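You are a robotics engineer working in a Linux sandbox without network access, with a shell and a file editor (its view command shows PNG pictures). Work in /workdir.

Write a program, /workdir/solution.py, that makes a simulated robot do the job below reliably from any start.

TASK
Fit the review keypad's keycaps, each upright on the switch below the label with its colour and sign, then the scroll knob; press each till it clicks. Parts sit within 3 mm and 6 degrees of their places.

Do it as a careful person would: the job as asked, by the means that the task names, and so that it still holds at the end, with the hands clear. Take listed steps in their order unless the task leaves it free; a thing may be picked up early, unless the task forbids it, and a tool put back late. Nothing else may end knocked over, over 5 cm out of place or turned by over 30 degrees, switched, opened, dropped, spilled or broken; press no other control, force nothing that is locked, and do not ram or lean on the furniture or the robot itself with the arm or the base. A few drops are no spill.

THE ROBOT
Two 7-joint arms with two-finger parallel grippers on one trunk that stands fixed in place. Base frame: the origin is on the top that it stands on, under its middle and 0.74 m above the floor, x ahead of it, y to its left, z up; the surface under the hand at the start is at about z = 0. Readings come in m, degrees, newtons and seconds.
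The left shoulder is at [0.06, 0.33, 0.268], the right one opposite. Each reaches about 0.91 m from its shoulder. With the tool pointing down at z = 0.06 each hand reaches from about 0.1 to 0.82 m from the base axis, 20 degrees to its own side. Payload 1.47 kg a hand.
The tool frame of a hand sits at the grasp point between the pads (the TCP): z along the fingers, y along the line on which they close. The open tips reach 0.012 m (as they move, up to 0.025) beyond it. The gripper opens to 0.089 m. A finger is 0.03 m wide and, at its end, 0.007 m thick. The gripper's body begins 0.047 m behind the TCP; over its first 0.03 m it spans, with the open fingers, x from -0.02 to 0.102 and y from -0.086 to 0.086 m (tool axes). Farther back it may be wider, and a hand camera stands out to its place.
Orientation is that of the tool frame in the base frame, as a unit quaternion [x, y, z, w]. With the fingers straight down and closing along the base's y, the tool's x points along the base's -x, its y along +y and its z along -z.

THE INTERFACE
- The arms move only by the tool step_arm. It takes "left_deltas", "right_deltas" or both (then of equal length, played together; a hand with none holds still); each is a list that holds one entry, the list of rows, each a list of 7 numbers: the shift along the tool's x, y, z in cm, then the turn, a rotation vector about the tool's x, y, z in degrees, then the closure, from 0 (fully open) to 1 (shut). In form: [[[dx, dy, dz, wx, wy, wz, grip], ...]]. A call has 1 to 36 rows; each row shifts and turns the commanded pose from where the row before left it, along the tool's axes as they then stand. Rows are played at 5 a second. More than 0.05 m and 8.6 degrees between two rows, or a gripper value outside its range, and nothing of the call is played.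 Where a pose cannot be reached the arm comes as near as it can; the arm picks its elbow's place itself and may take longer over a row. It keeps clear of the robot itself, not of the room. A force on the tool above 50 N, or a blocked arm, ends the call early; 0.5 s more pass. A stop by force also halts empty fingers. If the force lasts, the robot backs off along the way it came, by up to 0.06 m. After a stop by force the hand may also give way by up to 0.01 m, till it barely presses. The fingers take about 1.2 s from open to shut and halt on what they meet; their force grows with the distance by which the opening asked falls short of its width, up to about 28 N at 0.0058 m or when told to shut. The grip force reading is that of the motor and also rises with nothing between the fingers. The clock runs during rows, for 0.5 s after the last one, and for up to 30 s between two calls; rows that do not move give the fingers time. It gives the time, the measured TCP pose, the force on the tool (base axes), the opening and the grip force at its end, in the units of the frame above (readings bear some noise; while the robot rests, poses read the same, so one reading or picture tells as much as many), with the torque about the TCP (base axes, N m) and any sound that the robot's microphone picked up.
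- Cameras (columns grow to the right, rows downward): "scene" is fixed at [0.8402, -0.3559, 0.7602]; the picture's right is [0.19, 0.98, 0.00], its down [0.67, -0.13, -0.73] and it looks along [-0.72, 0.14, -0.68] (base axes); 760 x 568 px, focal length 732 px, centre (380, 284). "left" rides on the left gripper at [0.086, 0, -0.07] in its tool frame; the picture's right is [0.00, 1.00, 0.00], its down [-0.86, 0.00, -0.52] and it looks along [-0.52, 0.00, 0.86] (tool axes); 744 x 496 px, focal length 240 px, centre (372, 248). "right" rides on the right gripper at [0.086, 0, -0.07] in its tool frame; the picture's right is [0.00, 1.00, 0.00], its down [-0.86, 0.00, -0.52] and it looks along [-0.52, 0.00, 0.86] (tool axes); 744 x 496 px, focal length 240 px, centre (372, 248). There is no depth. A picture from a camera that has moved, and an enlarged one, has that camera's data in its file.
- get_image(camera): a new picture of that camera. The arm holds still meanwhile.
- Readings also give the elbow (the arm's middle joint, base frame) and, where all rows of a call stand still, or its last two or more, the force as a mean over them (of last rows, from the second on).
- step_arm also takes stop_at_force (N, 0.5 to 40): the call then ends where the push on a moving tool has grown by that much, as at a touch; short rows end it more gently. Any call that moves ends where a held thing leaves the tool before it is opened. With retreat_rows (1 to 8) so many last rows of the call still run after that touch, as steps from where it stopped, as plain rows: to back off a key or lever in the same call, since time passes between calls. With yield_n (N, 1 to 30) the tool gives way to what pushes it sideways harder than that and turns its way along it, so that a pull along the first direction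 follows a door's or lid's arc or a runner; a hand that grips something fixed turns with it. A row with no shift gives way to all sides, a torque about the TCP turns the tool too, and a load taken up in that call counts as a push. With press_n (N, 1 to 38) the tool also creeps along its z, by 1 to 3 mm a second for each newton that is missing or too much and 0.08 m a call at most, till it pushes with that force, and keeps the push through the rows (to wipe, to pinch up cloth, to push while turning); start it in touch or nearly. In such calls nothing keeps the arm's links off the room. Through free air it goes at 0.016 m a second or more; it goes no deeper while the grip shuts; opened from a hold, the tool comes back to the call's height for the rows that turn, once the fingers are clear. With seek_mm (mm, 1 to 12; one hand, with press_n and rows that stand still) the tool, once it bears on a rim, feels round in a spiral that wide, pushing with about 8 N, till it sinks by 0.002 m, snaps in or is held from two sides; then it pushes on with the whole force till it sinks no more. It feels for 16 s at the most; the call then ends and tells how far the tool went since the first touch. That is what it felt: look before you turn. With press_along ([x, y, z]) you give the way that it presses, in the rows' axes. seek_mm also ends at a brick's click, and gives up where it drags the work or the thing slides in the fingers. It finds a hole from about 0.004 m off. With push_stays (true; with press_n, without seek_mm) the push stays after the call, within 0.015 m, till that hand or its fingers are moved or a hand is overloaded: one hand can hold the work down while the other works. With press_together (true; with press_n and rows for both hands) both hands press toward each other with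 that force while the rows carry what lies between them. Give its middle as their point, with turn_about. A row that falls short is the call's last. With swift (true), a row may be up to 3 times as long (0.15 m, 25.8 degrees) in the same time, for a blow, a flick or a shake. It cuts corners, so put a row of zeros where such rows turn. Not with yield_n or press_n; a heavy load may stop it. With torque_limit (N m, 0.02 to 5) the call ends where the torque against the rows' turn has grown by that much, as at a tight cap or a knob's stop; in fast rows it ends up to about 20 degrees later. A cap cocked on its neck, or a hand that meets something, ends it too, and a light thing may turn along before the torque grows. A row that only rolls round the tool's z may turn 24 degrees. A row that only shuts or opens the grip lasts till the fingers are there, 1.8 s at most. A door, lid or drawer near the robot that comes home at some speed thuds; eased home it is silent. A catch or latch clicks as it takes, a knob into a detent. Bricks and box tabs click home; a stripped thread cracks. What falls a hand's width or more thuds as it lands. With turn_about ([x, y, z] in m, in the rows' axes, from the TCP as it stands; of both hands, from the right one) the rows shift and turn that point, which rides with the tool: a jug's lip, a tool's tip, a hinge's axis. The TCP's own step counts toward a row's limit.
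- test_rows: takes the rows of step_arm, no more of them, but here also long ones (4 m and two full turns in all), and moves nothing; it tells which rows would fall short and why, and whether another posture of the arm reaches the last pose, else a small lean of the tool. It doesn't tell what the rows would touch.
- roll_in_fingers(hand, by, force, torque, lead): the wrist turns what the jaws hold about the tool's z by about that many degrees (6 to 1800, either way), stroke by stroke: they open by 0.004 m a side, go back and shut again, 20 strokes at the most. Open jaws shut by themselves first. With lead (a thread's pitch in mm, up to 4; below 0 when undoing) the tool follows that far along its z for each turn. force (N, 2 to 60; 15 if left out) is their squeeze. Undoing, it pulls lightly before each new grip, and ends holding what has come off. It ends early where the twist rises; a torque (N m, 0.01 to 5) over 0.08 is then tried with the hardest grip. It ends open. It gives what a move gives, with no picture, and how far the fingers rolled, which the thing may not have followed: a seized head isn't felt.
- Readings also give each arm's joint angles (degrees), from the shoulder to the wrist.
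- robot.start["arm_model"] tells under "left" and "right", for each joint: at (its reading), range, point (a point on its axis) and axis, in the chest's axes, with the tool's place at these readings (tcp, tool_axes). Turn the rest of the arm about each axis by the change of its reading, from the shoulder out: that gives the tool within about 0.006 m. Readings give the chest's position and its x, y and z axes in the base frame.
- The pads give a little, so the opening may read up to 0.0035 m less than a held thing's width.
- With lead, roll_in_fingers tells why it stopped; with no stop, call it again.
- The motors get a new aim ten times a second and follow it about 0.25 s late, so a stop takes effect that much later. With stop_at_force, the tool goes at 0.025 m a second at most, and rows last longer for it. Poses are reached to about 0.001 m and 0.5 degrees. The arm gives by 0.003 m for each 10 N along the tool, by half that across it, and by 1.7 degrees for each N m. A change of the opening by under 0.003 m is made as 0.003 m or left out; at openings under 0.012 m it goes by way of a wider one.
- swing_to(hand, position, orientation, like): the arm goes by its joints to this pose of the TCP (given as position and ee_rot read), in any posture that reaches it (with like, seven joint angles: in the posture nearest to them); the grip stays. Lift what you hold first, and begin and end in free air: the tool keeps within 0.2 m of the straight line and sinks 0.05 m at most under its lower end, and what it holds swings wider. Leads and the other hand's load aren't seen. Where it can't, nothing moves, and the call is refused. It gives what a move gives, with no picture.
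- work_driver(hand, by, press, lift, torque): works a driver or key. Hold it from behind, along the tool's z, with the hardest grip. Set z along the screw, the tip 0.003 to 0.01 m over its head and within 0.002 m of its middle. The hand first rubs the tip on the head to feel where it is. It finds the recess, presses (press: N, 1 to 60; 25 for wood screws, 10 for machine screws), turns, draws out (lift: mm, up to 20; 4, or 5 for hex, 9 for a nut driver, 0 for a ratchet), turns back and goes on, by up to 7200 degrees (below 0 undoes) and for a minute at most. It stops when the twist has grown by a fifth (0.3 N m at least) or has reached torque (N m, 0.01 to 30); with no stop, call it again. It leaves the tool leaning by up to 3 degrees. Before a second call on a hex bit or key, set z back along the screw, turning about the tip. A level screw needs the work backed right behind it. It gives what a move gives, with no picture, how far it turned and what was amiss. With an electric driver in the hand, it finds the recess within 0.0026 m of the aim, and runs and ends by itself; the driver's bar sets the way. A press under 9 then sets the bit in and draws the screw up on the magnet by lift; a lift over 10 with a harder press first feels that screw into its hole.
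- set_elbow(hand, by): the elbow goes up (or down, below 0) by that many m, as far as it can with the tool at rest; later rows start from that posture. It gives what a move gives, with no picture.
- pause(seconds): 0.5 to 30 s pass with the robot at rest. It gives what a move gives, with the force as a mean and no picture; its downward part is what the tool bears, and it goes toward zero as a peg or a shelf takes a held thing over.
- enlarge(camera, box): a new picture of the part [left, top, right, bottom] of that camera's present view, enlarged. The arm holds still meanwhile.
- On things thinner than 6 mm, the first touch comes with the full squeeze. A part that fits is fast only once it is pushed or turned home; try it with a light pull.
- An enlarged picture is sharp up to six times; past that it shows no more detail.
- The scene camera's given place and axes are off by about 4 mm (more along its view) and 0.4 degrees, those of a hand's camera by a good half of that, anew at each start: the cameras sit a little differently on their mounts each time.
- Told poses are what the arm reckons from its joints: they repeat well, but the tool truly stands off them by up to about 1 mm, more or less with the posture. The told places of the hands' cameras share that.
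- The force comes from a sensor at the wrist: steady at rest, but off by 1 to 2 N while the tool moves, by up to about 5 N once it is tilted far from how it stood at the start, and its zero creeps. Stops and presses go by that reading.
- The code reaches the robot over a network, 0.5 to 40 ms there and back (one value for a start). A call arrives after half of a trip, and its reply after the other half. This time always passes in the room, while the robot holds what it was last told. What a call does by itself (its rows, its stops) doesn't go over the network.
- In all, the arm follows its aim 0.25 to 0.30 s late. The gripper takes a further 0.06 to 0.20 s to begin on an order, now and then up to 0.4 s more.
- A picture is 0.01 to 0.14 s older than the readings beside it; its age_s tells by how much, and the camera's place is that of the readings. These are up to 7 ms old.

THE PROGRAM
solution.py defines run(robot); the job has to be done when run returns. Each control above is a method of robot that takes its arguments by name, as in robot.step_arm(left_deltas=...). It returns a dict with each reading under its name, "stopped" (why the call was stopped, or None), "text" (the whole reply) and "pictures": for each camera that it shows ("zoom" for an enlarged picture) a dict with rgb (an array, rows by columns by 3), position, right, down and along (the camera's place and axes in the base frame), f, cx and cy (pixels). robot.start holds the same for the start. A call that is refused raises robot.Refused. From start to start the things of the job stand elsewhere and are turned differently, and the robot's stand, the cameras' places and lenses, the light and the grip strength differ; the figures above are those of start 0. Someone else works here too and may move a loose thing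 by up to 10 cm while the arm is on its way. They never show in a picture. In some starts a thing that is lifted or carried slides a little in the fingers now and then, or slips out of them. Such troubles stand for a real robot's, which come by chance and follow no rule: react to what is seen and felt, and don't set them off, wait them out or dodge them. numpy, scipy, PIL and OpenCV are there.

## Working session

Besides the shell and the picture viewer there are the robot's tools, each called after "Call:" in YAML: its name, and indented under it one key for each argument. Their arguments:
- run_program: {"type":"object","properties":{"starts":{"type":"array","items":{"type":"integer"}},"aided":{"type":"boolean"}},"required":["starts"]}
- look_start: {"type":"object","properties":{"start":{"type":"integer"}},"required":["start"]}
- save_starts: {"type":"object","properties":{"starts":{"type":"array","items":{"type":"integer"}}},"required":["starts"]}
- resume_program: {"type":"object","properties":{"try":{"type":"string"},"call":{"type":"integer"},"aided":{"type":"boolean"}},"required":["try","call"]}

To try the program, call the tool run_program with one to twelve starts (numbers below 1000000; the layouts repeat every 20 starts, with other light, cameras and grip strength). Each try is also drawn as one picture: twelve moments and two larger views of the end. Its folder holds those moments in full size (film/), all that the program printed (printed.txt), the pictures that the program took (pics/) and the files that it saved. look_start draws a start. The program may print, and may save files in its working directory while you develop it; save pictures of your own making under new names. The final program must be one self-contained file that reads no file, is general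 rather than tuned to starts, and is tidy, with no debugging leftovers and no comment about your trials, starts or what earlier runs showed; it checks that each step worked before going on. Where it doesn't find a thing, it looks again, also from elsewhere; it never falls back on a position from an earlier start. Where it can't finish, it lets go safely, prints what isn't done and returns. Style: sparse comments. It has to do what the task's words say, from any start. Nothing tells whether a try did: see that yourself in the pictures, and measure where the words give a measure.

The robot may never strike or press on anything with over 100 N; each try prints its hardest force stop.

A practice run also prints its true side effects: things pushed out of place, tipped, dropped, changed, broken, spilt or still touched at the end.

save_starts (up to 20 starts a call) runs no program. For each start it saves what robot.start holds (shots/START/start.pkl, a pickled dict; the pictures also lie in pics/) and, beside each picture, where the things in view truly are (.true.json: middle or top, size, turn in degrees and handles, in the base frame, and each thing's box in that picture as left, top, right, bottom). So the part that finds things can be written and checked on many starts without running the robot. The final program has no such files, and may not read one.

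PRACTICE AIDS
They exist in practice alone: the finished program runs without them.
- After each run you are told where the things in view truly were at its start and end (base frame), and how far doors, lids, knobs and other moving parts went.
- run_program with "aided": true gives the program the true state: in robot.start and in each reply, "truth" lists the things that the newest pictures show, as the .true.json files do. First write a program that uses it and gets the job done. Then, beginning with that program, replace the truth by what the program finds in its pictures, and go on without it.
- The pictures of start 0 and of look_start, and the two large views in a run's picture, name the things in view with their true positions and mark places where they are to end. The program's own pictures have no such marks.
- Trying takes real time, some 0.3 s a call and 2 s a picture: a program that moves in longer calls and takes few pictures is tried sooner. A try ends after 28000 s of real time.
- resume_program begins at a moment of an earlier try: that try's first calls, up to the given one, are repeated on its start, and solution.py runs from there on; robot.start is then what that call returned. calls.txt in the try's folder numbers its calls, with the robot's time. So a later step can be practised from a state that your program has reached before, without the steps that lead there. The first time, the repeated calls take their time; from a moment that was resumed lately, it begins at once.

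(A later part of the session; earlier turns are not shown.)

Call:
run_program:
  starts: [43,44,45,46,48,49,50,57]

```text
start 43: the program ran to its end; ended at 651 s after 565 calls; force stops 0; side effects: none; picture: runs/019_start43/film.png
truly, at the start (base frame, m): review keypad middle [0.214, 0.049, 0.017], turned 40.0 degrees; one-star keycap middle [0.259, -0.188, 0.012], turned -84.0 degrees; two-star keycap middle [0.363, -0.276, 0.012], turned -98.0 degrees; three-star keycap middle [0.311, -0.32, 0.012], turned 0.0 degrees; four-star keycap middle [0.311, -0.232, 0.012], turned -86.0 degrees; five-star keycap middle [0.363, -0.188, 0.012], turned -95.0 degrees; remove keycap middle [0.415, -0.314, 0.012], turned -87.0 degrees; report keycap middle [0.415, -0.194, 0.012], turned -94.0 degrees; reply keycap middle [0.415, -0.254, 0.012], turned -90.0 degrees; up keycap middle [0.259, -0.276, 0.012], turned -90.0 degrees; down keycap middle [0.311, -0.188, 0.012], turned -90.0 degrees; undo keycap middle [0.363, -0.32, 0.012], turned -180.0 degrees; done keycap middle [0.259, -0.232, 0.012], turned -81.0 degrees; scroll knob middle [0.259, -0.32, 0.013], turned -90.0 degrees; rubber stamp middle [0.32, -0.43, 0.039], turned -85.0 degrees; desk fan vanes middle [0.687, -0.545, 0.265], turned to 0.0 degrees (shut 0.0, open 180.0)
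truly, at the end (base frame, m): review keypad middle [0.214, 0.049, 0.017], turned 40.0 degrees; one-star keycap middle [0.135, 0.03, 0.032], turned 40.0 degrees; two-star keycap middle [0.157, 0.049, 0.032], turned 41.0 degrees; three-star keycap middle [0.178, 0.067, 0.032], turned 41.0 degrees; four-star keycap middle [0.199, 0.085, 0.032], turned 40.0 degrees; five-star keycap middle [0.221, 0.103, 0.032], turned 40.0 degrees; remove keycap middle [0.169, 0.004, 0.032], turned 40.0 degrees; report keycap middle [0.205, 0.035, 0.032], turned 40.0 degrees; reply keycap middle [0.241, 0.065, 0.032], turned 40.0 degrees; up keycap middle [0.19, -0.034, 0.032], turned 40.0 degrees; down keycap middle [0.211, -0.016, 0.032], turned 40.0 degrees; undo keycap middle [0.254, 0.021, 0.032], turned 40.0 degrees; done keycap middle [0.275, 0.039, 0.032], turned 39.0 degrees; scroll knob middle [0.25, 0.122, 0.033], turned -6.0 degrees; mouse back button middle [0.416, 0.129, 0.027], slid to -0.0 (shut 0.0, open 0.001); computer mouse middle [0.425, 0.106, 0.018], turned -77.0 degrees
truly, parts that move: desk fan vanes turns from 0 (shut) to 180 (open) degrees: 0 at the start, 0 to 0 on the way, 0 at the end; mouse back button slides from 0 (shut) to 1 (open) mm: -0 at the start, -0 to -0 on the way, -0 at the end; right arrow key slides from 0 (shut) to 1 (open) mm: -0 at the start, -0 to -0 on the way, -0 at the end
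 open 0.024 J [ 22.  -4.   2. 151. 162. -38. 128.]
[1254| 584]    stop/heard: stopped in row 8 (right hand): the force on the tool changed by as much as was asked; the commanded pose now lies on the row's line, as far along as the tool got None [ 362.9 -314.9   35.4] open 0.024 ['mount', 'restage', 'lay_down']
[1266| 587]   route yaw 135 -> -140 [  18.  -18.  -17.  161.   -9.   36. -127.]
[1299| 606]   taken [ 362.78 -319.21   21.55] yaw -0.0 tilt [0. 0.] [0.99 0.69] open 0.024 J [  19.  -18.  -18.  161.  -10.   36. -125.]
[1311| 610]    held #118 [-0.71 -0.17 12.93] d [-0.03 -0.2  -0.17 -0.14  0.17  0.  ] [0.61 0.86]
[1312| 610]    pad #119 [0.19 0.18 0.38 0.07 0.04 0.05] 0.99
[1320| 613]    held #120 [-0.69 -0.15 12.91] d [-0.    0.02  0.02 -0.04  0.08 -0.  ] [0.62 0.78]
[1322| 613]    pad #121 [ 0.   -0.07 -0.16 -0.1   0.03  0.  ] 1.00
[1325| 615]    settled [ 0.08 -0.03  0.29  0.16 -0.19  0.  ]
[1330| 617]    press 7 [ 0.13  0.27 -0.31  0.3  -0.26  0.  ] F [-2.3 -5.1  9.4]
[1331| 617]    pad #122 [-0.    0.1   0.03 -0.02 -0.11 -0.02] 0.99
[1333| 617]    held #123 [-0.72 -0.19 12.85] d [-0.01 -0.05  0.06  0.34  0.38  0.  ] [0.65 0.72]
[1333| 617]   IN knob [-0.07  0.16 -0.22  0.32  0.36  0.  ]
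knob: the fingers don't get over it
[1350| 626]    pad #124 [-0.24 -0.16 -0.17  0.2   0.13 -0.01] 1.00
[1350| 626] keypad [214.96  47.83  20.  ] yaw 40.1 tilt [0. 0.]
[1350| 626] == mount knob try 1
[1356| 629]    pad #125 [ 0.21  0.    0.12 -0.01 -0.07  0.02] 1.00
[1365| 633]    press 8 [1.65 0.71 1.4 ] F [-1.2 -2.6  9.1] J [  53.   18.   14.  123.   -7.   40. -148.]
[1371| 635]    press 16 [1.61 0.71 1.3 ] F [-1.4 -3.4 15.9]
[1376| 637]    press 24 [1.58 0.81 1.2 ] F [-0.5 -2.4 22.9]
[1381| 639]    stop/heard: None snap [251.3 123.6  66.2] open 0.0 ['mount', 'press_home', 'press']
[1381| 639]    press 31 [ 1.55  0.6  -0.  ] F [-1.4 -3.1 31.1]
[1396| 645]    pad #126 [-0.56 -0.14 -0.18  0.09  0.07  0.02] 1.00
[1397| 645]    sits one True [0.99 0.97]
[1398| 645]    sits two True [0.98 0.93]
[1399| 645]    sits three True [0.98 0.97]
[1400| 645]    sits four True [0.98 0.95]
[1401| 645]    sits five True [0.98 0.88]
[1402| 645]    sits remove True [0.99 0.98]
[1403| 645]    sits report True [0.99 0.98]
[1404| 645]    sits reply True [0.98 0.93]
[1405| 645]    sits up True [0.99 0.94]
[1406| 645]    sits down True [0.99 0.98]
[1407| 645]    sits undo True [0.99 0.9 ]
[1408| 645]    sits done True [0.99 0.75]
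[1409| 645]    sits knob True [0.91 0.87]
[1414| 650] end

start 44: the program ran to its end; ended at 667 s after 577 calls; force stops 0; side effects: none; picture: runs/019_start44/film.png
truly, at the start (base frame, m): review keypad middle [0.207, -0.039, 0.017], turned 82.0 degrees; one-star keycap middle [0.2, -0.19, 0.012], turned -84.0 degrees; two-star keycap middle [0.305, -0.277, 0.012], turned -98.0 degrees; three-star keycap middle [0.253, -0.322, 0.012], turned 0.0 degrees; four-star keycap middle [0.253, -0.234, 0.012], turned -86.0 degrees; five-star keycap middle [0.304, -0.189, 0.012], turned -95.0 degrees; remove keycap middle [0.357, -0.315, 0.012], turned -87.0 degrees; report keycap middle [0.356, -0.195, 0.012], turned -94.0 degrees; reply keycap middle [0.357, -0.255, 0.012], turned -90.0 degrees; up keycap middle [0.201, -0.278, 0.012], turned -90.0 degrees; down keycap middle [0.252, -0.19, 0.012], turned -90.0 degrees; undo keycap middle [0.305, -0.321, 0.012], turned -180.0 degrees; done keycap middle [0.201, -0.234, 0.012], turned -81.0 degrees; scroll knob middle [0.201, -0.322, 0.013], turned -90.0 degrees; mug middle [0.549, -0.04, 0.038], turned -115.0 degrees; desk fan vanes middle [0.687, -0.545, 0.265], turned to 0.0 degrees (shut 0.0, open 180.0)
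truly, at the end (base frame, m): review keypad middle [0.207, -0.039, 0.017], turned 82.0 degrees; one-star keycap middle [0.16, -0.105, 0.032], turned 82.0 degrees; two-star keycap middle [0.164, -0.077, 0.032], turned 83.0 degrees; three-star keycap middle [0.168, -0.05, 0.032], turned 82.0 degrees; four-star keycap middle [0.172, -0.022, 0.032], turned 82.0 degrees; five-star keycap middle [0.176, 0.006, 0.032], turned 82.0 degrees; remove keycap middle [0.203, -0.102, 0.032], turned 82.0 degrees; report keycap middle [0.21, -0.055, 0.032], turned 82.0 degrees; reply keycap middle [0.216, -0.009, 0.032], turned 82.0 degrees; up keycap middle [0.244, -0.117, 0.032], turned 82.0 degrees; down keycap middle [0.247, -0.089, 0.032], turned 82.0 degrees; undo keycap middle [0.255, -0.034, 0.032], turned 83.0 degrees; done keycap middle [0.259, -0.006, 0.032], turned 82.0 degrees; scroll knob middle [0.185, 0.04, 0.033], turned -8.0 degrees; keycap tray middle [0.279, -0.255, 0.004], turned -90.0 degrees; computer mouse middle [0.425, 0.106, 0.018], turned -77.0 degrees
truly, parts that move: desk fan vanes turns from 0 (shut) to 180 (open) degrees: 0 at the start, 0 to 0 on the way, 0 at the end; right mouse button slides from 0 (shut) to 1 (open) mm: -0 at the start, -0 to -0 on the way, -0 at the end; right arrow key slides from 0 (shut) to 1 (open) mm: -0 at the start, -0 to -0 on the way, -0 at the end
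313| 579]   route yaw 0 -> 0 [ -95.   21.  109.  155.  157.  -47. -144.]
[1317| 585]    no swing [ -95.   21.  109.  155.  157.  -47. -144.] [  50.  -43.  -23.  146.  164.  -75. -143.]
[1329| 591]    no swing [ -95.   21.  109.  155.  157.  -47. -144.] [  24.  -15.    1.  129.    0.   66. -144.]
[1357| 605]   taken [ 201.63 -321.87   21.11] yaw 0.0 tilt [0. 0.] [0.99 0.75] open 0.0239 J [ 51. -78. -61. 174. -51.  90.  45.]
[1371| 611]    stop/heard: stopped in row 8 (right hand): the force on the tool changed by as much as was asked; the commanded pose now lies on the row's line, as far along as the tool got None [ 360.9 -315.9   33.5] open 0.0239 ['mount', 'restage', 'lay_down']
[1382| 614]   route yaw -180 -> -98 [  63.   20.  -71.  134. -151.  -43.  -29.]
[1412| 632]   taken [ 355.4  -316.15   20.99] yaw 0.0 tilt [0. 0.] [0.99 0.72] open 0.0239 J [  64.   20.  -72.  134. -151.  -43.  -29.]
[1422| 636]    held #108 [-0.16  0.14 12.01] d [ 0.18  0.14  0.1   0.28  0.07 -0.  ] [0.68 0.83]
[1424| 636]    pad #109 [ 0.19  0.12 -0.07  0.02 -0.06  0.05] 1.00
[1432| 639]    held #110 [-0.16  0.13 12.03] d [ 0.   -0.01 -0.01  0.01  0.01  0.  ] [0.72 0.84]
[1434| 639]    pad #111 [-0.3  -0.12 -0.03  0.04  0.01 -0.  ] 1.00
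[1443| 644]    settled [ 0.25  0.16 -0.05  0.28 -0.04  0.  ]
[1448| 646]    press 7 [ 0.07  0.34 -0.45  0.21  0.05 -0.  ] F [ 0.2 -2.5  8.6]
[1449| 646]    pad #112 [-0.02  0.54  0.22  0.06  0.01 -0.09] 1.00
[1451| 646]    held #113 [-0.19  0.16 12.03] d [ 0.04  0.03 -0.01 -0.15  0.   -0.  ] [0.74 0.84]
[1451| 646]   IN knob [ 0.07  0.01 -0.2   0.41  0.04 -0.  ]
[1466| 653]    press 8 [ 0.76 -0.73  1.84] F [ 0.3 -0.3  7.5] J [ 102.   31.  -42.  112. -152.  -47.  -38.]
[1471| 655]    stop/heard: None snap [185.9  40.3  66.5] open 0.0 ['mount', 'press_home', 'press']
[1471| 655]    press 16 [ 0.73 -0.53  0.54] F [-0.7 -2.7 16.6]
[1484| 662]    pad #114 [ 0.29 -0.61 -0.23 -0.12  0.02  0.05] 1.00
[1485| 662]    sits one True [0.99 0.95]
[1486| 662]    sits two True [0.98 0.96]
[1487| 662]    sits three True [0.99 0.99]
[1489| 662]    sits four True [0.99 0.97]
[1490| 662]    sits five True [0.99 0.99]
[1491| 662]    sits remove True [0.98 1.  ]
[1492| 662]    sits report True [0.98 1.  ]
[1493| 662]    sits reply True [0.99 0.95]
[1494| 662]    sits up True [1.   0.92]
[1495| 662]    sits down True [1.   0.87]
[1496| 662]    sits undo True [0.99 0.96]
[1497| 662]    sits done True [0.99 0.94]
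[1498| 662]    sits knob True [0.86 0.89]
[1503| 667] end

start 45: the program ran to its end; ended at 569 s after 518 calls; force stops 0; side effects: none; picture: runs/019_start45/film.png
truly, at the start (base frame, m): review keypad middle [0.191, 0.027, 0.017], turned -174.0 degrees; one-star keycap middle [0.222, -0.199, 0.012], turned -82.0 degrees; two-star keycap middle [0.329, -0.282, 0.012], turned -96.0 degrees; three-star keycap middle [0.279, -0.328, 0.012], turned 2.0 degrees; four-star keycap middle [0.275, -0.24, 0.012], turned -84.0 degrees; five-star keycap middle [0.325, -0.194, 0.012], turned -93.0 degrees; remove keycap middle [0.383, -0.318, 0.012], turned -85.0 degrees; report keycap middle [0.378, -0.198, 0.012], turned -92.0 degrees; reply keycap middle [0.38, -0.258, 0.012], turned -88.0 degrees; up keycap middle [0.225, -0.287, 0.012], turned -88.0 degrees; down keycap middle [0.274, -0.196, 0.012], turned -88.0 degrees; undo keycap middle [0.331, -0.326, 0.012], turned -178.0 degrees; done keycap middle [0.223, -0.243, 0.012], turned -79.0 degrees; scroll knob middle [0.227, -0.33, 0.013], turned -88.0 degrees; mug middle [0.549, -0.04, 0.038], turned -115.0 degrees; right mouse button middle [0.46, 0.089, 0.023], slid to -0.0 (shut 0.0, open 0.001)
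truly, at the end (base frame, m): review keypad middle [0.191, 0.027, 0.017], turned -174.0 degrees; one-star keycap middle [0.267, -0.002, 0.032], turned -174.0 degrees; two-star keycap middle [0.239, -0.005, 0.032], turned -173.0 degrees; three-star keycap middle [0.211, -0.008, 0.032], turned -174.0 degrees; four-star keycap middle [0.183, -0.011, 0.032], turned -174.0 degrees; five-star keycap middle [0.156, -0.014, 0.032], turned -174.0 degrees; remove keycap middle [0.253, 0.039, 0.032], turned -174.0 degrees; report keycap middle [0.207, 0.034, 0.032], turned -174.0 degrees; reply keycap middle [0.16, 0.029, 0.032], turned -174.0 degrees; up keycap middle [0.258, 0.082, 0.032], turned -174.0 degrees; down keycap middle [0.23, 0.079, 0.032], turned -174.0 degrees; undo keycap middle [0.174, 0.073, 0.032], turned -174.0 degrees; done keycap middle [0.146, 0.07, 0.032], turned -174.0 degrees; scroll knob middle [0.12, -0.014, 0.033], turned 8.0 degrees; mouse back button middle [0.416, 0.129, 0.027], slid to -0.0 (shut 0.0, open 0.001); computer mouse middle [0.425, 0.106, 0.018], turned -77.0 degrees
truly, parts that move: right mouse button slides from 0 (shut) to 1 (open) mm: -0 at the start, -0 to -0 on the way, -0 at the end; desk fan vanes turns from 0 (shut) to 180 (open) degrees: 0 at the start, 0 to 0 on the way, 0 at the end; mouse back button slides from 0 (shut) to 1 (open) mm: -0 at the start, -0 to -0 on the way, -0 at the end; right arrow key slides from 0 (shut) to 1 (open) mm: -0 at the start, -0 to -0 on the way, -0 at the end
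1.00
[1115| 502]    held #104 [ 0.83 -0.58 11.76] d [ 0.9  -0.03  0.85  0.   -0.89 -0.  ] [0.96 0.98]
[1115| 502]   IN up [ 0.16  0.33 -1.65  0.    0.64 -0.09]
[1128| 508]    press 8 [0.24 0.17 2.21] F [-0.4 -0.8  7.5] J [ -72.  -65.  104.   99. -113.  -74.    9.]
[1133| 510]    stop/heard: None snap [257.2  81.   64. ] open 0.0 ['mount', 'press_home', 'press']
[1133| 510]    press 16 [0.6  0.23 1.1 ] F [-0.4 -2.5 13.7]
[1137| 512] == mount knob try 0
[1141| 512]   route yaw -90 -> 6 [ -58.  -22.   45.  160. -155.  -39. -125.]
[1166| 529]   taken [ 227.89 -330.82   21.27] yaw 0.0 tilt [0. 0.] [0.99 0.73] open 0.0241 J [ -54.  -21.   42.  160. -157.  -38. -122.]
[1176| 533]    held #106 [-0.38 -0.58 13.55] d [ 0.58  0.29 -0.32 -0.2   0.07 -0.  ] [0.72 0.85]
[1178| 533]    pad #107 [ 0.58 -1.63  0.36  0.08  0.4   0.05] 0.99
[1186| 536]    held #108 [-0.33 -0.59 13.51] d [ 0.01 -0.05  0.04  0.03 -0.05 -0.  ] [0.68 0.87]
[1187| 536]    pad #109 [-0.39  0.57  0.05  0.05  0.01 -0.1 ] 0.99
[1190| 538]    settled [ 0.26 -0.03  0.43 -0.1   0.04  0.  ]
[1194| 540]    press 7 [ 0.33 -0.08 -0.28  0.02 -0.06  0.  ] F [ 0.3 -1.3  8.4]
[1195| 540]    pad #110 [-0.05 -0.09  0.03 -0.12 -0.01  0.01] 0.99
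[1197| 540]    held #111 [-0.39 -0.59 13.51] d [-0.01  0.06  0.   -0.16  0.02  0.  ] [0.78 0.85]
[1197| 540]   IN knob [ 0.16 -0.07 -0.3  -0.12  0.11  0.  ]
[1211| 547]    press 8 [-0.9  -0.48  1.9 ] F [ 0.2 -0.8  7.6] J [ -48.  -28.  113.  130. -141.  -44. -148.]
[1215| 548]    press 16 [-0.85 -0.48  1.8 ] F [-0.4 -2.4 15.5]
[1220| 550]    press 24 [-0.91 -0.57  1.6 ] F [-0.8 -4.  23.7]
[1225| 552]    stop/heard: None snap [120.5 -12.9  66.3] open 0.0 ['mount', 'press_home', 'press']
[1225| 552]    press 31 [-0.7  -0.04  0.8 ] F [-1.2 -4.  32.3]
[1244| 561]    pad #112 [ 0.27  1.19 -0.22  0.17 -0.39  0.05] 1.00
[1245| 561]    sits one True [1.   0.95]
[1246| 561]    sits two True [0.98 0.97]
[1248| 561]    sits three True [0.98 0.99]
[1249| 561]    sits four True [0.98 0.99]
[1250| 561]    sits five True [0.98 0.99]
[1252| 561]    sits remove True [0.97 0.93]
[1253| 561]    sits report True [0.99 0.92]
[1255| 561]    sits reply True [0.99 0.97]
[1256| 561]    sits up True [1.   0.97]
[1257| 561]    sits down True [1.   0.98]
[1258| 561]    sits undo True [0.99 0.97]
[1259| 561]    sits done True [0.99 0.94]
[1261| 561]    sits knob False [0.59 0.83]
[1268| 566]    pad #126 [ 0.58  0.48 -0.31 -0.07 -0.11  0.06] 1.00
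[1269| 566]    sits knob True [0.85 0.8 ]
[1275| 569] end

start 46: the program ran to its end; ended at 630 s after 564 calls; force stops 0; side effects: none; picture: runs/019_start46/film.png
truly, at the start (base frame, m): review keypad middle [0.209, -0.035, 0.017], turned -87.0 degrees; one-star keycap middle [0.216, -0.215, 0.012], turned -84.0 degrees; two-star keycap middle [0.32, -0.303, 0.012], turned -98.0 degrees; three-star keycap middle [0.268, -0.347, 0.012], turned 0.0 degrees; four-star keycap middle [0.268, -0.259, 0.012], turned -86.0 degrees; five-star keycap middle [0.32, -0.215, 0.012], turned -95.0 degrees; remove keycap middle [0.372, -0.341, 0.012], turned -87.0 degrees; report keycap middle [0.372, -0.221, 0.012], turned -94.0 degrees; reply keycap middle [0.372, -0.281, 0.012], turned -90.0 degrees; up keycap middle [0.216, -0.303, 0.012], turned -90.0 degrees; down keycap middle [0.268, -0.215, 0.012], turned -90.0 degrees; undo keycap middle [0.32, -0.347, 0.012], turned -180.0 degrees; done keycap middle [0.216, -0.259, 0.012], turned -81.0 degrees; scroll knob middle [0.216, -0.347, 0.013], turned -90.0 degrees; rubber stamp middle [0.32, -0.43, 0.039], turned -85.0 degrees; ink pad middle [0.454, -0.43, 0.006], turned -90.0 degrees
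truly, at the end (base frame, m): review keypad middle [0.209, -0.035, 0.017], turned -87.0 degrees; one-star keycap middle [0.242, 0.039, 0.032], turned -87.0 degrees; two-star keycap middle [0.244, 0.011, 0.032], turned -86.0 degrees; three-star keycap middle [0.245, -0.017, 0.032], turned -87.0 degrees; four-star keycap middle [0.246, -0.045, 0.032], turned -87.0 degrees; five-star keycap middle [0.248, -0.073, 0.032], turned -87.0 degrees; remove keycap middle [0.201, 0.028, 0.032], turned -87.0 degrees; report keycap middle [0.203, -0.019, 0.032], turned -87.0 degrees; reply keycap middle [0.205, -0.066, 0.032], turned -87.0 degrees; up keycap middle [0.158, 0.035, 0.032], turned -87.0 degrees; down keycap middle [0.16, 0.007, 0.032], turned -87.0 degrees; undo keycap middle [0.162, -0.049, 0.032], turned -87.0 degrees; done keycap middle [0.164, -0.077, 0.032], turned -87.0 degrees; scroll knob middle [0.245, -0.108, 0.033], turned -81.0 degrees; computer mouse middle [0.425, 0.106, 0.018], turned -77.0 degrees; right mouse button middle [0.46, 0.089, 0.023], slid to -0.0 (shut 0.0, open 0.001)
truly, parts that move: right mouse button slides from 0 (shut) to 1 (open) mm: -0 at the start, -0 to -0 on the way, -0 at the end; left mouse button slides from 0 (shut) to 1 (open) mm: -0 at the start, -0 to -0 on the way, -0 at the end; right arrow key slides from 0 (shut) to 1 (open) mm: -0 at the start, -0 to -0 on the way, -0 at the end
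, 'press']
[1324| 569]    press 24 [0.26 0.75 0.92] F [-2.  -3.3 22.9]
[1329| 572] == mount knob try 0
[1335| 572]   route yaw 45 -> 93 [ -63.  -25.   43.  162. -154.  -40.   91.]
[1341| 577]    no swing [ -63.  -25.   43.  162. -154.  -40.   91.] [ -45.  -36.   91.  104. -143.  -79.  125.]
[1353| 583]    no swing [ -63.  -25.   43.  162. -154.  -40.   91.] [ 23. -15.   2. 129.   1.  66. 102.]
[1357| 583]    no way [ 23. -15.   2. 129.   1.  66. 102.] right hand would fall short: row 3, 4, 5 (row 3: the arm would meet the robot's body; short by 0.046 m and 48.0 degrees; another posture of the arm reaches the last pose)
[1358| 583]   route yaw 90 -> 93 [ -60.  -24.   41.  162. -155.  -39.   48.]
[1384| 596]   taken [ 216.19 -346.74   21.55] yaw 0.0 tilt [0. 0.] [0.99 0.8 ] open 0.024 J [ -55.  -22.   37.  161. -159.  -39.   53.]
[1394| 599]    held #108 [ 0.22  0.1  12.38] d [ 0.09 -0.24 -0.33  0.09  0.11  0.  ] [0.67 0.82]
[1396| 599]    pad #109 [-0.18 -0.34  0.87 -0.13 -0.3  -0.1 ] 1.00
[1404| 602]    held #110 [ 0.2   0.08 12.4 ] d [-0.01 -0.02 -0.01  0.05  0.01 -0.  ] [0.7  0.87]
[1406| 602]    pad #111 [ 0.27 -0.03 -0.07  0.12 -0.03  0.03] 1.00
[1413| 605]    settled [-0.03  0.09 -0.08 -0.09  0.01 -0.  ]
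[1418| 607]    press 7 [ 0.17  0.05 -0.18 -0.02  0.09 -0.  ] F [-0.3 -0.4  4.1]
[1419| 607]    pad #112 [ 0.05 -0.12  0.21 -0.16  0.02  0.01] 1.00
[1421| 607]    held #113 [ 0.19  0.1  12.16] d [ 0.01 -0.    0.23  0.2   0.05  0.  ] [0.8  0.85]
[1421| 607]   IN knob [ 0.18  0.09 -0.32 -0.13  0.27  0.  ]
[1436| 614]    press 8 [-0.63  0.38  1.48] F [-1.3  0.5  6.2] J [ -64.  -30.   99.  139. -136.  -45.   89.]
[1441| 616]    press 16 [-0.67  0.42  1.28] F [-0.9 -0.7 14.9]
[1446| 617]    stop/heard: None snap [ 245.4 -107.6   66.6] open 0.0 ['mount', 'press_home', 'press']
[1446| 617]    press 24 [-0.44  0.27  0.58] F [-2.5 -1.5 23.2]
[1461| 625]    pad #114 [-0.26  0.37 -0.21  0.07 -0.03 -0.05] 1.00
[1462| 625]    sits one True [0.99 1.  ]
[1463| 625]    sits two True [0.97 1.  ]
[1464| 625]    sits three True [0.98 1.  ]
[1465| 625]    sits four True [0.98 1.  ]
[1466| 625]    sits five True [0.97 1.  ]
[1467| 625]    sits remove True [0.98 1.  ]
[1468| 625]    sits report True [0.99 1.  ]
[1469| 625]    sits reply True [0.99 0.99]
[1470| 625]    sits up True [1.   0.99]
[1471| 625]    sits down True [0.99 1.  ]
[1472| 625]    sits undo True [0.99 0.97]
[1473| 625]    sits done True [0.99 0.88]
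[1474| 625]    sits knob True [0.93 0.95]
[1479| 630] end

start 48: the program ran to its end; ended at 592 s after 525 calls; force stops 0; side effects: none; picture: runs/019_start48/film.png
truly, at the start (base frame, m): review keypad middle [0.222, 0.046, 0.017], turned -31.0 degrees; one-star keycap middle [0.221, -0.193, 0.012], turned -83.0 degrees; two-star keycap middle [0.327, -0.279, 0.012], turned -97.0 degrees; three-star keycap middle [0.276, -0.324, 0.012], turned 1.0 degrees; four-star keycap middle [0.274, -0.236, 0.012], turned -85.0 degrees; five-star keycap middle [0.325, -0.191, 0.012], turned -94.0 degrees; remove keycap middle [0.38, -0.316, 0.012], turned -86.0 degrees; report keycap middle [0.377, -0.196, 0.012], turned -93.0 degrees; reply keycap middle [0.378, -0.256, 0.012], turned -89.0 degrees; up keycap middle [0.223, -0.281, 0.012], turned -89.0 degrees; down keycap middle [0.273, -0.192, 0.012], turned -89.0 degrees; undo keycap middle [0.328, -0.323, 0.012], turned -179.0 degrees; done keycap middle [0.222, -0.237, 0.012], turned -80.0 degrees; scroll knob middle [0.224, -0.325, 0.013], turned -89.0 degrees; rubber stamp middle [0.32, -0.43, 0.039], turned -85.0 degrees; ink pad middle [0.454, -0.43, 0.006], turned -90.0 degrees
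truly, at the end (base frame, m): review keypad middle [0.222, 0.046, 0.017], turned -31.0 degrees; one-star keycap middle [0.179, 0.114, 0.032], turned -31.0 degrees; two-star keycap middle [0.203, 0.1, 0.032], turned -31.0 degrees; three-star keycap middle [0.227, 0.086, 0.032], turned -30.0 degrees; four-star keycap middle [0.251, 0.071, 0.032], turned -31.0 degrees; five-star keycap middle [0.275, 0.057, 0.032], turned -31.0 degrees; remove keycap middle [0.165, 0.073, 0.032], turned -31.0 degrees; report keycap middle [0.205, 0.049, 0.032], turned -31.0 degrees; reply keycap middle [0.246, 0.025, 0.032], turned -31.0 degrees; up keycap middle [0.136, 0.042, 0.032], turned -31.0 degrees; down keycap middle [0.16, 0.028, 0.032], turned -31.0 degrees; undo keycap middle [0.208, -0.001, 0.032], turned -31.0 degrees; done keycap middle [0.232, -0.015, 0.032], turned -31.0 degrees; scroll knob middle [0.303, 0.036, 0.033], turned -29.0 degrees; computer mouse middle [0.425, 0.106, 0.018], turned -77.0 degrees; left mouse button middle [0.455, 0.11, 0.031], slid to -0.0 (shut 0.0, open 0.001)
truly, parts that move: left mouse button slides from 0 (shut) to 1 (open) mm: -0 at the start, -0 to -0 on the way, -0 at the end; right arrow key slides from 0 (shut) to 1 (open) mm: -0 at the start, -0 to -0 on the way, -0 at the end; down arrow key slides from 0 (shut) to 1 (open) mm: -0 at the start, -0 to -0 on the way, -0 at the end; right mouse button slides from 0 (shut) to 1 (open) mm: -0 at the start, -0 to -0 on the way, -0 at the end
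] F [-1.4 -1.9 17. ]
[1120| 517]    stop/heard: None snap [135.3  40.7  64.3] open 0.0 ['mount', 'press_home', 'press']
[1120| 517]    press 24 [ 0.24 -1.13  0.42] F [-1.6 -2.9 21.9]
[1124| 520] == mount knob try 0
[1129| 520]   route yaw 135 -> 149 [ 58. -23. -43. 161. 155. -39.  82.]
[1149| 534]    no way [ 56. -22. -42. 160. 156. -39.  81.] right hand would fall short: row 4, 5, 6, 7 (row 4: joint 5, 7 at its end (1 is at the shoulder); short by 0.064 m and 77.0 degrees; another posture of the arm reaches the last pose)
[1149| 534]   route yaw 90 -> 149 [ -54.  -23.   43.  161. -155.  -39.   57.]
[1153| 537]    no swing [ -54.  -23.   43.  161. -155.  -39.   57.] [ 53. -40. -28. 144. 162. -74.  81.]
[1185| 555]   taken [ 223.75 -324.59   21.47] yaw -0.0 tilt [0. 0.] [0.99 0.75] open 0.024 J [ -54.  -23.   42.  161. -155.  -39.   57.]
[1193| 559]    held #106 [ 0.49  0.03 12.31] d [ 0.03 -0.03 -0.27 -0.01 -0.07 -0.01] [0.57 0.9 ]
[1194| 559]    pad #107 [-0.2  -0.28  0.19  0.23 -0.01  0.07] 1.00
[1203| 562]    held #108 [ 0.57  0.   12.21] d [-0.03  0.08  0.1   0.01 -0.04  0.02] [0 0]
[1205| 562]    pad #109 [ 0.13 -0.19 -0.32 -0.05 -0.12  0.  ] 1.00
[1220| 569]    settled [-0.32 -0.33 -0.17  0.29  0.2  -0.  ]
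[1226| 571]    press 7 [ 0.27  0.57 -0.47  0.18  0.23 -0.  ] F [-1.9 -1.   8.8]
[1228| 571]    pad #110 [-0.26  0.4   0.3   0.11  0.17 -0.06] 1.00
[1229| 571]    held #111 [ 0.4  -0.01 12.26] d [-0.01 -0.18 -0.06  0.85 -0.02  0.01] [0.52 0.9 ]
[1229| 571]   IN knob [-0.22  0.31 -0.26  0.27  0.91 -0.01]
[1244| 578]    press 8 [ 0.03 -0.6   1.53] F [-1.6 -1.5  6.7] J [ -88.  -45.  126.  102. -137.  -56.   52.]
[1250| 579]    press 16 [-0.07 -0.6   1.23] F [-2.2 -2.  16.8]
[1255| 581]    stop/heard: None snap [302.1  35.2  66.4] open 0.0 ['mount', 'press_home', 'press']
[1255| 581]    press 24 [ 0.09 -0.64  0.33] F [-2.6 -1.1 22.9]
[1268| 587]    pad #112 [ 0.29  0.16 -0.26  0.03 -0.02  0.05] 1.00
[1269| 587]    sits one True [0.99 0.94]
[1271| 587]    sits two True [0.98 0.97]
[1272| 587]    sits three True [0.98 0.95]
[1273| 587]    sits four True [0.99 0.97]
[1274| 587]    sits five True [0.99 0.93]
[1276| 587]    sits remove True [0.99 0.99]
[1277| 587]    sits report True [0.98 0.99]
[1278| 587]    sits reply True [0.98 0.9 ]
[1279| 587]    sits up True [0.99 0.97]
[1280| 587]    sits down True [0.99 0.96]
[1281| 587]    sits undo True [0.99 1.  ]
[1282| 587]    sits done True [0.99 0.93]
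[1283| 587]    sits knob True [0.87 0.95]
[1289| 592] end

start 49: the program ran to its end; ended at 642 s after 578 calls; force stops 0; side effects: none; picture: runs/019_start49/film.png
truly, at the start (base frame, m): review keypad middle [0.212, -0.001, 0.017], turned 111.0 degrees; one-star keycap middle [0.213, -0.206, 0.012], turned -82.0 degrees; two-star keycap middle [0.319, -0.291, 0.012], turned -96.0 degrees; three-star keycap middle [0.268, -0.337, 0.012], turned 2.0 degrees; four-star keycap middle [0.266, -0.249, 0.012], turned -84.0 degrees; five-star keycap middle [0.316, -0.203, 0.012], turned -93.0 degrees; remove keycap middle [0.372, -0.327, 0.012], turned -85.0 degrees; report keycap middle [0.369, -0.207, 0.012], turned -92.0 degrees; reply keycap middle [0.37, -0.267, 0.012], turned -88.0 degrees; up keycap middle [0.215, -0.294, 0.012], turned -88.0 degrees; down keycap middle [0.265, -0.205, 0.012], turned -88.0 degrees; undo keycap middle [0.32, -0.335, 0.012], turned -178.0 degrees; done keycap middle [0.214, -0.25, 0.012], turned -79.0 degrees; scroll knob middle [0.216, -0.338, 0.013], turned -88.0 degrees; mug middle [0.549, -0.04, 0.038], turned -115.0 degrees; desk fan vanes middle [0.687, -0.544, 0.265], turned to 0.0 degrees (shut 0.0, open 180.0)
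truly, at the end (base frame, m): review keypad middle [0.212, 0.0, 0.017], turned 111.0 degrees; one-star keycap middle [0.203, -0.081, 0.032], turned 110.0 degrees; two-star keycap middle [0.193, -0.055, 0.032], turned 111.0 degrees; three-star keycap middle [0.183, -0.028, 0.032], turned 111.0 degrees; four-star keycap middle [0.173, -0.002, 0.032], turned 110.0 degrees; five-star keycap middle [0.163, 0.024, 0.032], turned 111.0 degrees; remove keycap middle [0.239, -0.058, 0.032], turned 111.0 degrees; report keycap middle [0.222, -0.014, 0.032], turned 111.0 degrees; reply keycap middle [0.206, 0.03, 0.032], turned 110.0 degrees; up keycap middle [0.281, -0.051, 0.032], turned 110.0 degrees; down keycap middle [0.272, -0.025, 0.032], turned 111.0 degrees; undo keycap middle [0.252, 0.027, 0.032], turned 111.0 degrees; done keycap middle [0.242, 0.054, 0.032], turned 110.0 degrees; scroll knob middle [0.155, 0.058, 0.033], turned -22.0 degrees; computer mouse middle [0.425, 0.106, 0.018], turned -77.0 degrees; right mouse button middle [0.46, 0.089, 0.023], slid to -0.0 (shut 0.0, open 0.001)
truly, parts that move: desk fan vanes turns from 0 (shut) to 180 (open) degrees: 0 at the start, 0 to 0 on the way, 0 at the end; right mouse button slides from 0 (shut) to 1 (open) mm: -0 at the start, -0 to -0 on the way, -0 at the end; left mouse button slides from 0 (shut) to 1 (open) mm: -0 at the start, -0 to -0 on the way, -0 at the end; right arrow key slides from 0 (shut) to 1 (open) mm: -0 at the start, -0 to -0 on the way, -0 at the end
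 569]   taken [ 216.67 -338.3    21.48] yaw 0.0 tilt [0. 0.] [0.99 0.79] open 0.024 J [ 30.  -6.   6. 159. 157. -42. -34.]
[1265| 575]    stop/heard: stopped in row 8 (right hand): the force on the tool changed by as much as was asked; the commanded pose now lies on the row's line, as far along as the tool got None [ 372.9 -314.8   34.4] open 0.024 ['mount', 'restage', 'lay_down']
[1276| 578]   route yaw -135 -> -69 [-54.  22.  66. 131. 150. -44. -12.]
[1302| 592]   taken [ 372.35 -326.85   21.64] yaw 0.0 tilt [0. 0.] [0.99 0.7 ] open 0.024 J [-55.  22.  67. 131. 150. -44. -12.]
[1314| 596]    held #107 [-0.91 -0.08 12.72] d [ 0.32  0.2  -0.35  0.03  0.    0.  ] [0.72 0.87]
[1315| 596]    pad #108 [ 0.07 -0.05  0.55  0.08 -0.15  0.04] 0.98
[1324| 599]    held #109 [-0.91 -0.08 12.72] d [ 0.    0.   -0.   -0.03 -0.03  0.  ] [0.72 0.9 ]
[1325| 599]    pad #110 [-0.48  0.09 -0.26 -0.01  0.01 -0.13] 0.96
[1342| 606]    settled [ 0.47 -0.16  0.06  0.04 -0.02 -0.  ]
[1347| 608]    press 7 [ 0.11 -0.28 -0.43  0.1   0.08 -0.  ] F [-0.2 -2.5  9.9]
[1349| 608]    pad #111 [ 0.18 -0.23  0.12 -0.02  0.01  0.1 ] 0.92
[1350| 608]    held #112 [-0.88 -0.09 12.73] d [-0.02 -0.02 -0.01  0.39 -0.32  0.  ] [0.81 0.91]
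[1350| 608]   IN knob [ 0.37 -0.21 -0.32  0.03 -0.44  0.  ]
knob: the fingers don't get over it
[1369| 617]    pad #113 [ 0.12 -0.06  0.15 -0.04  0.05 -0.02] 1.00
[1369| 617] keypad [213.41  -0.05  20.  ] yaw 110.5 tilt [0. 0.]
[1369| 617] == mount knob try 1
[1377| 621]    pad #114 [-0.01  0.11 -0.18  0.03 -0.02 -0.05] 0.98
[1385| 626]    press 8 [ 0.44 -0.31  1.83] F [0.7 0.2 7. ] J [ 44.  34.  45. 110. 148. -49.  -5.]
[1391| 628]    press 16 [ 0.47 -0.4   1.63] F [-0.5 -1.7 16.1]
[1396| 630]    stop/heard: None snap [155.2  58.6  66.5] open 0.0 ['mount', 'press_home', 'press']
[1396| 630]    press 24 [ 0.41 -0.22  0.63] F [-0.2 -1.8 22.6]
[1411| 637]    pad #115 [ 0.16  0.19  0.08  0.06 -0.   -0.01] 1.00
[1412| 637]    sits one True [0.99 0.93]
[1413| 637]    sits two True [0.98 0.93]
[1415| 637]    sits three True [0.99 0.96]
[1416| 637]    sits four True [0.99 0.98]
[1417| 637]    sits five True [0.98 0.97]
[1418| 637]    sits remove True [0.97 1.  ]
[1419| 637]    sits report True [0.99 0.99]
[1420| 637]    sits reply True [0.98 0.98]
[1421| 637]    sits up True [1.   0.97]
[1422| 637]    sits down True [1.   0.93]
[1423| 637]    sits undo True [0.98 0.96]
[1424| 637]    sits done True [0.99 0.97]
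[1425| 637]    sits knob True [0.91 0.91]
[1430| 642] end

start 50: the program ran to its end; ended at 603 s after 544 calls; force stops 0; side effects: none; picture: runs/019_start50/film.png
truly, at the start (base frame, m): review keypad middle [0.198, 0.028, 0.017], turned -130.0 degrees; one-star keycap middle [0.208, -0.191, 0.012], turned -87.0 degrees; two-star keycap middle [0.308, -0.284, 0.012], turned -101.0 degrees; three-star keycap middle [0.254, -0.325, 0.012], turned -3.0 degrees; four-star keycap middle [0.258, -0.237, 0.012], turned -89.0 degrees; five-star keycap middle [0.312, -0.196, 0.012], turned -98.0 degrees; remove keycap middle [0.358, -0.325, 0.012], turned -90.0 degrees; report keycap middle [0.364, -0.205, 0.012], turned -97.0 degrees; reply keycap middle [0.361, -0.265, 0.012], turned -93.0 degrees; up keycap middle [0.204, -0.279, 0.012], turned -93.0 degrees; down keycap middle [0.26, -0.194, 0.012], turned -93.0 degrees; undo keycap middle [0.306, -0.328, 0.012], turned 177.0 degrees; done keycap middle [0.206, -0.235, 0.012], turned -84.0 degrees; scroll knob middle [0.202, -0.323, 0.013], turned -93.0 degrees; rubber stamp middle [0.32, -0.43, 0.039], turned -85.0 degrees; ink pad middle [0.454, -0.43, 0.006], turned -90.0 degrees
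truly, at the end (base frame, m): review keypad middle [0.198, 0.028, 0.017], turned -130.0 degrees; one-star keycap middle [0.272, 0.06, 0.032], turned -130.0 degrees; two-star keycap middle [0.254, 0.038, 0.032], turned -129.0 degrees; three-star keycap middle [0.237, 0.017, 0.032], turned -130.0 degrees; four-star keycap middle [0.219, -0.005, 0.032], turned -130.0 degrees; five-star keycap middle [0.201, -0.027, 0.032], turned -130.0 degrees; remove keycap middle [0.234, 0.08, 0.032], turned -130.0 degrees; report keycap middle [0.204, 0.043, 0.032], turned -130.0 degrees; reply keycap middle [0.174, 0.007, 0.032], turned -130.0 degrees; up keycap middle [0.207, 0.113, 0.032], turned -130.0 degrees; down keycap middle [0.19, 0.092, 0.032], turned -130.0 degrees; undo keycap middle [0.154, 0.049, 0.032], turned -130.0 degrees; done keycap middle [0.136, 0.027, 0.032], turned -130.0 degrees; scroll knob middle [0.175, -0.051, 0.033], turned -43.0 degrees; computer mouse middle [0.425, 0.106, 0.018], turned -77.0 degrees; left mouse button middle [0.455, 0.11, 0.031], slid to -0.0 (shut 0.0, open 0.001)
truly, parts that move: left mouse button slides from 0 (shut) to 1 (open) mm: -0 at the start, -0 to -0 on the way, -0 at the end; right mouse button slides from 0 (shut) to 1 (open) mm: -0 at the start, -0 to -0 on the way, -0 at the end; right arrow key slides from 0 (shut) to 1 (open) mm: -0 at the start, -0 to -0 on the way, -0 at the end; down arrow key slides from 0 (shut) to 1 (open) mm: -0 at the start, -0 to -0 on the way, -0 at the end
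rd: None snap [207.1 113.   64.4] open 0.0 ['mount', 'press_home', 'press']
[1208| 545]    press 24 [ 0.71 -0.29  0.16] F [-1.7 -2.3 24.2]
[1214| 547] == mount knob try 0
[1218| 547]   route yaw 45 -> 50 [ -44.  -26.   34.  165. -158.  -39.  105.]
[1224| 552]    no swing [ -44.  -26.   34.  165. -158.  -39.  105.] [ -72.  -45.  110.   76. -138.  -87.   -8.]
[1236| 559]    no swing [ -44.  -26.   34.  165. -158.  -39.  105.] [ 24. -15.   1. 129.   0.  66.  44.]
[1241| 559]    no way [ 24. -15.   1. 129.   0.  66.  44.] right hand would fall short: row 3, 4, 5 (row 3: the arm would meet the robot's body; short by 0.022 m and 34.0 degrees; another posture of the arm reaches the last pose)
[1242| 559]   route yaw -0 -> 50 [ -44.  -26.   34.  165. -157.  -40.  149.]
[1267| 571]   taken [ 201.94 -322.53   21.34] yaw -0.0 tilt [0. 0.] [0.99 0.72] open 0.024 J [ -48.  -27.   37.  165. -155.  -40.  145.]
[1276| 574]    held #108 [ 0.43  0.04 12.89] d [-0.16 -0.04 -0.23 -0.04 -0.09  0.  ] [0.81 0.92]
[1278| 574]    pad #109 [-0.17  0.28 -0.19  0.03 -0.05 -0.  ] 1.00
[1286| 577]    held #110 [ 0.46  0.05 12.87] d [ 0.03 -0.01  0.02  0.13 -0.05 -0.  ] [0.83 0.9 ]
[1287| 577]    pad #111 [ 0.11 -0.09  0.04 -0.02 -0.    0.04] 0.99
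[1295| 580]    settled [-0.07  0.17  0.54  0.17  0.06  0.  ]
[1301| 582]    press 7 [ 0.19  0.16 -0.46  0.23  0.22  0.  ] F [-0.1  0.8  6. ]
[1302| 582]    pad #112 [-0.11  0.02  0.18 -0.02  0.05 -0.04] 0.99
[1303| 582]    held #113 [ 0.39  0.05 12.9 ] d [-0.07 -0.01 -0.03 -0.04 -0.16 -0.  ] [0.82 0.87]
[1303| 582]   IN knob [ 0.04  0.17 -0.33  0.16  0.32  0.  ]
[1317| 588]    press 8 [0.06 0.28 1.43] F [-1.2 -0.1  6.3] J [ -49.  -34.  100.  137. -132.  -48.  146.]
[1323| 590]    stop/heard: None snap [175.7 -51.1  66.6] open 0.0 ['mount', 'press_home', 'press']
[1323| 590]    press 16 [-0.03  0.41  0.43] F [-2.4 -1.5 15.1]
[1341| 598]    pad #114 [ 0.17 -0.4   0.12  0.04 -0.05  0.01] 1.00
[1342| 598]    sits one True [0.99 0.95]
[1343| 598]    sits two True [0.98 0.98]
[1344| 598]    sits three True [0.99 0.98]
[1346| 598]    sits four True [0.99 0.98]
[1347| 598]    sits five True [0.99 0.97]
[1348| 598]    sits remove True [0.98 0.98]
[1349| 598]    sits report True [0.99 0.98]
[1350| 598]    sits reply True [0.99 0.98]
[1351| 598]    sits up True [1.   0.98]
[1352| 598]    sits down True [1.   0.98]
[1353| 598]    sits undo True [0.99 0.93]
[1354| 598]    sits done True [0.96 0.9 ]
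[1355| 598]    sits knob True [0.94 0.88]
[1360| 603] end

start 57: the program ran to its end; ended at 599 s after 524 calls; force stops 0; side effects: none; picture: runs/019_start57/film.png
truly, at the start (base frame, m): review keypad middle [0.255, -0.102, 0.017], turned -7.0 degrees; one-star keycap middle [0.211, -0.251, 0.012], turned -84.0 degrees; two-star keycap middle [0.314, -0.34, 0.012], turned -98.0 degrees; three-star keycap middle [0.262, -0.384, 0.012], turned 0.0 degrees; four-star keycap middle [0.262, -0.296, 0.012], turned -86.0 degrees; five-star keycap middle [0.315, -0.252, 0.012], turned -95.0 degrees; remove keycap middle [0.366, -0.378, 0.012], turned -87.0 degrees; report keycap middle [0.367, -0.258, 0.012], turned -94.0 degrees; reply keycap middle [0.366, -0.318, 0.012], turned -90.0 degrees; up keycap middle [0.21, -0.339, 0.012], turned -90.0 degrees; down keycap middle [0.263, -0.252, 0.012], turned -90.0 degrees; undo keycap middle [0.314, -0.384, 0.012], turned 180.0 degrees; done keycap middle [0.21, -0.295, 0.012], turned -81.0 degrees; scroll knob middle [0.21, -0.383, 0.013], turned -90.0 degrees; rubber stamp middle [0.32, -0.48, 0.039], turned -85.0 degrees; ink pad middle [0.454, -0.48, 0.006], turned -90.0 degrees
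truly, at the end (base frame, m): review keypad middle [0.255, -0.102, 0.017], turned -7.0 degrees; one-star keycap middle [0.188, -0.057, 0.032], turned -7.0 degrees; two-star keycap middle [0.216, -0.06, 0.032], turned -6.0 degrees; three-star keycap middle [0.244, -0.064, 0.032], turned -7.0 degrees; four-star keycap middle [0.272, -0.067, 0.032], turned -7.0 degrees; five-star keycap middle [0.299, -0.071, 0.032], turned -7.0 degrees; remove keycap middle [0.192, -0.1, 0.032], turned -7.0 degrees; report keycap middle [0.239, -0.105, 0.032], turned -7.0 degrees; reply keycap middle [0.285, -0.111, 0.032], turned -7.0 degrees; up keycap middle [0.178, -0.14, 0.032], turned -7.0 degrees; down keycap middle [0.206, -0.144, 0.032], turned -7.0 degrees; undo keycap middle [0.261, -0.151, 0.032], turned -7.0 degrees; done keycap middle [0.289, -0.154, 0.032], turned -8.0 degrees; scroll knob middle [0.334, -0.079, 0.033], turned -7.0 degrees; keycap tray middle [0.288, -0.318, 0.004], turned -90.0 degrees; computer mouse middle [0.425, 0.056, 0.018], turned -77.0 degrees
truly, parts that move: right mouse button slides from 0 (shut) to 1 (open) mm: -0 at the start, -0 to -0 on the way, -0 at the end; left mouse button slides from 0 (shut) to 1 (open) mm: -0 at the start, -0 to -0 on the way, -0 at the end
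| 528]    pad #109 [ 0.27 -0.3   0.1  -0.06 -0.   -0.05] 1.00
[1190| 528]    held #110 [ 0.2  -0.03 11.51] d [ 0.46  0.    0.46  0.02 -0.52 -0.03] [0.97 0.97]
[1190| 528]   IN up [ 0.58 -0.44 -1.48 -0.34  0.19  0.23]
[1203| 535]    press 8 [ 0.27 -0.17  1.88] F [-1.4 -0.9  8.1] J [ -36.  -21.   80.  151. -144.  -38. -158.]
[1209| 537]    stop/heard: None snap [ 178.  -140.8   64.6] open 0.0 ['mount', 'press_home', 'press']
[1209| 537]    press 16 [-0.   -0.41  0.98] F [-1.9 -0.2 15.2]
[1214| 540] == mount knob try 0
[1218| 540]   route yaw 90 -> 173 [  98.   27. -133.  162. -150.  -41.   28.]
[1248| 557]   taken [ 210.01 -382.58   21.53] yaw 0.1 tilt [0. 0.] [0.99 0.78] open 0.0239 J [  93.   31. -131.  163. -145.  -43.   21.]
[1260| 560]    held #112 [-0.42  0.01 13.28] d [ 0.01 -0.4  -0.61  0.03  0.02  0.  ] [0.62 0.9 ]
[1262| 560]    pad #113 [-0.08 -0.03  0.05  0.13 -0.07 -0.04] 1.00
[1270| 563]    held #114 [-0.43  0.   13.3 ] d [-0.   -0.01 -0.02  0.06  0.01 -0.01] [0.67 0.95]
[1272| 563]    pad #115 [-0.22 -0.05  0.05  0.03 -0.02  0.01] 0.99
[1291| 570]    settled [-0.33 -0.24  0.55  0.    0.16  0.  ]
[1297| 572]    press 7 [-0.35  0.26 -0.35  0.01  0.27  0.  ] F [-1.3  0.   5.2]
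[1299| 572]    pad #116 [ 0.23  0.16  0.22 -0.04  0.05  0.02] 0.99
[1300| 572]    held #117 [-0.41  0.01 13.23] d [ 0.    0.02  0.06  0.19  0.02 -0.  ] [0.65 0.77]
[1300| 572]   IN knob [-0.13  0.06 -0.28 -0.01  0.41  0.  ]
[1318| 579]    press 8 [-0.24 -0.69  1.61] F [-1.9  0.   8. ] J [  91.   40.  -66.  120. -133.  -53.    5.]
[1325| 581]    press 16 [-0.3  -0.65  1.51] F [-1.3 -0.3 14.6]
[1331| 583]    stop/heard: None snap [333.1 -79.7  66.3] open 0.0 ['mount', 'press_home', 'press']
[1331| 583]    press 24 [-0.53 -0.78  0.31] F [-2.3 -0.2 21.8]
[1345| 589]    pad #118 [-0.64 -0.43 -0.04 -0.03  0.13 -0.01] 1.00
[1346| 589]    sits one True [0.99 0.98]
[1347| 589]    sits two True [0.98 0.99]
[1348| 589]    sits three True [0.98 0.99]
[1349| 589]    sits four True [0.98 0.98]
[1350| 589]    sits five True [0.99 0.97]
[1351| 589]    sits remove True [0.98 0.98]
[1353| 589]    sits report True [0.98 0.99]
[1354| 589]    sits reply True [0.98 0.9 ]
[1355| 589]    sits up True [1. 1.]
[1356| 589]    sits down True [0.99 0.98]
[1357| 589]    sits undo True [0.99 0.98]
[1358| 589]    sits done True [0.98 1.  ]
[1359| 589]    sits knob False [0.58 0.95]
[1370| 595]    pad #132 [-0.12 -0.23 -0.27  0.11  0.02  0.  ] 1.00
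[1371| 595]    sits knob True [0.94 0.95]
[1376| 599] end
```

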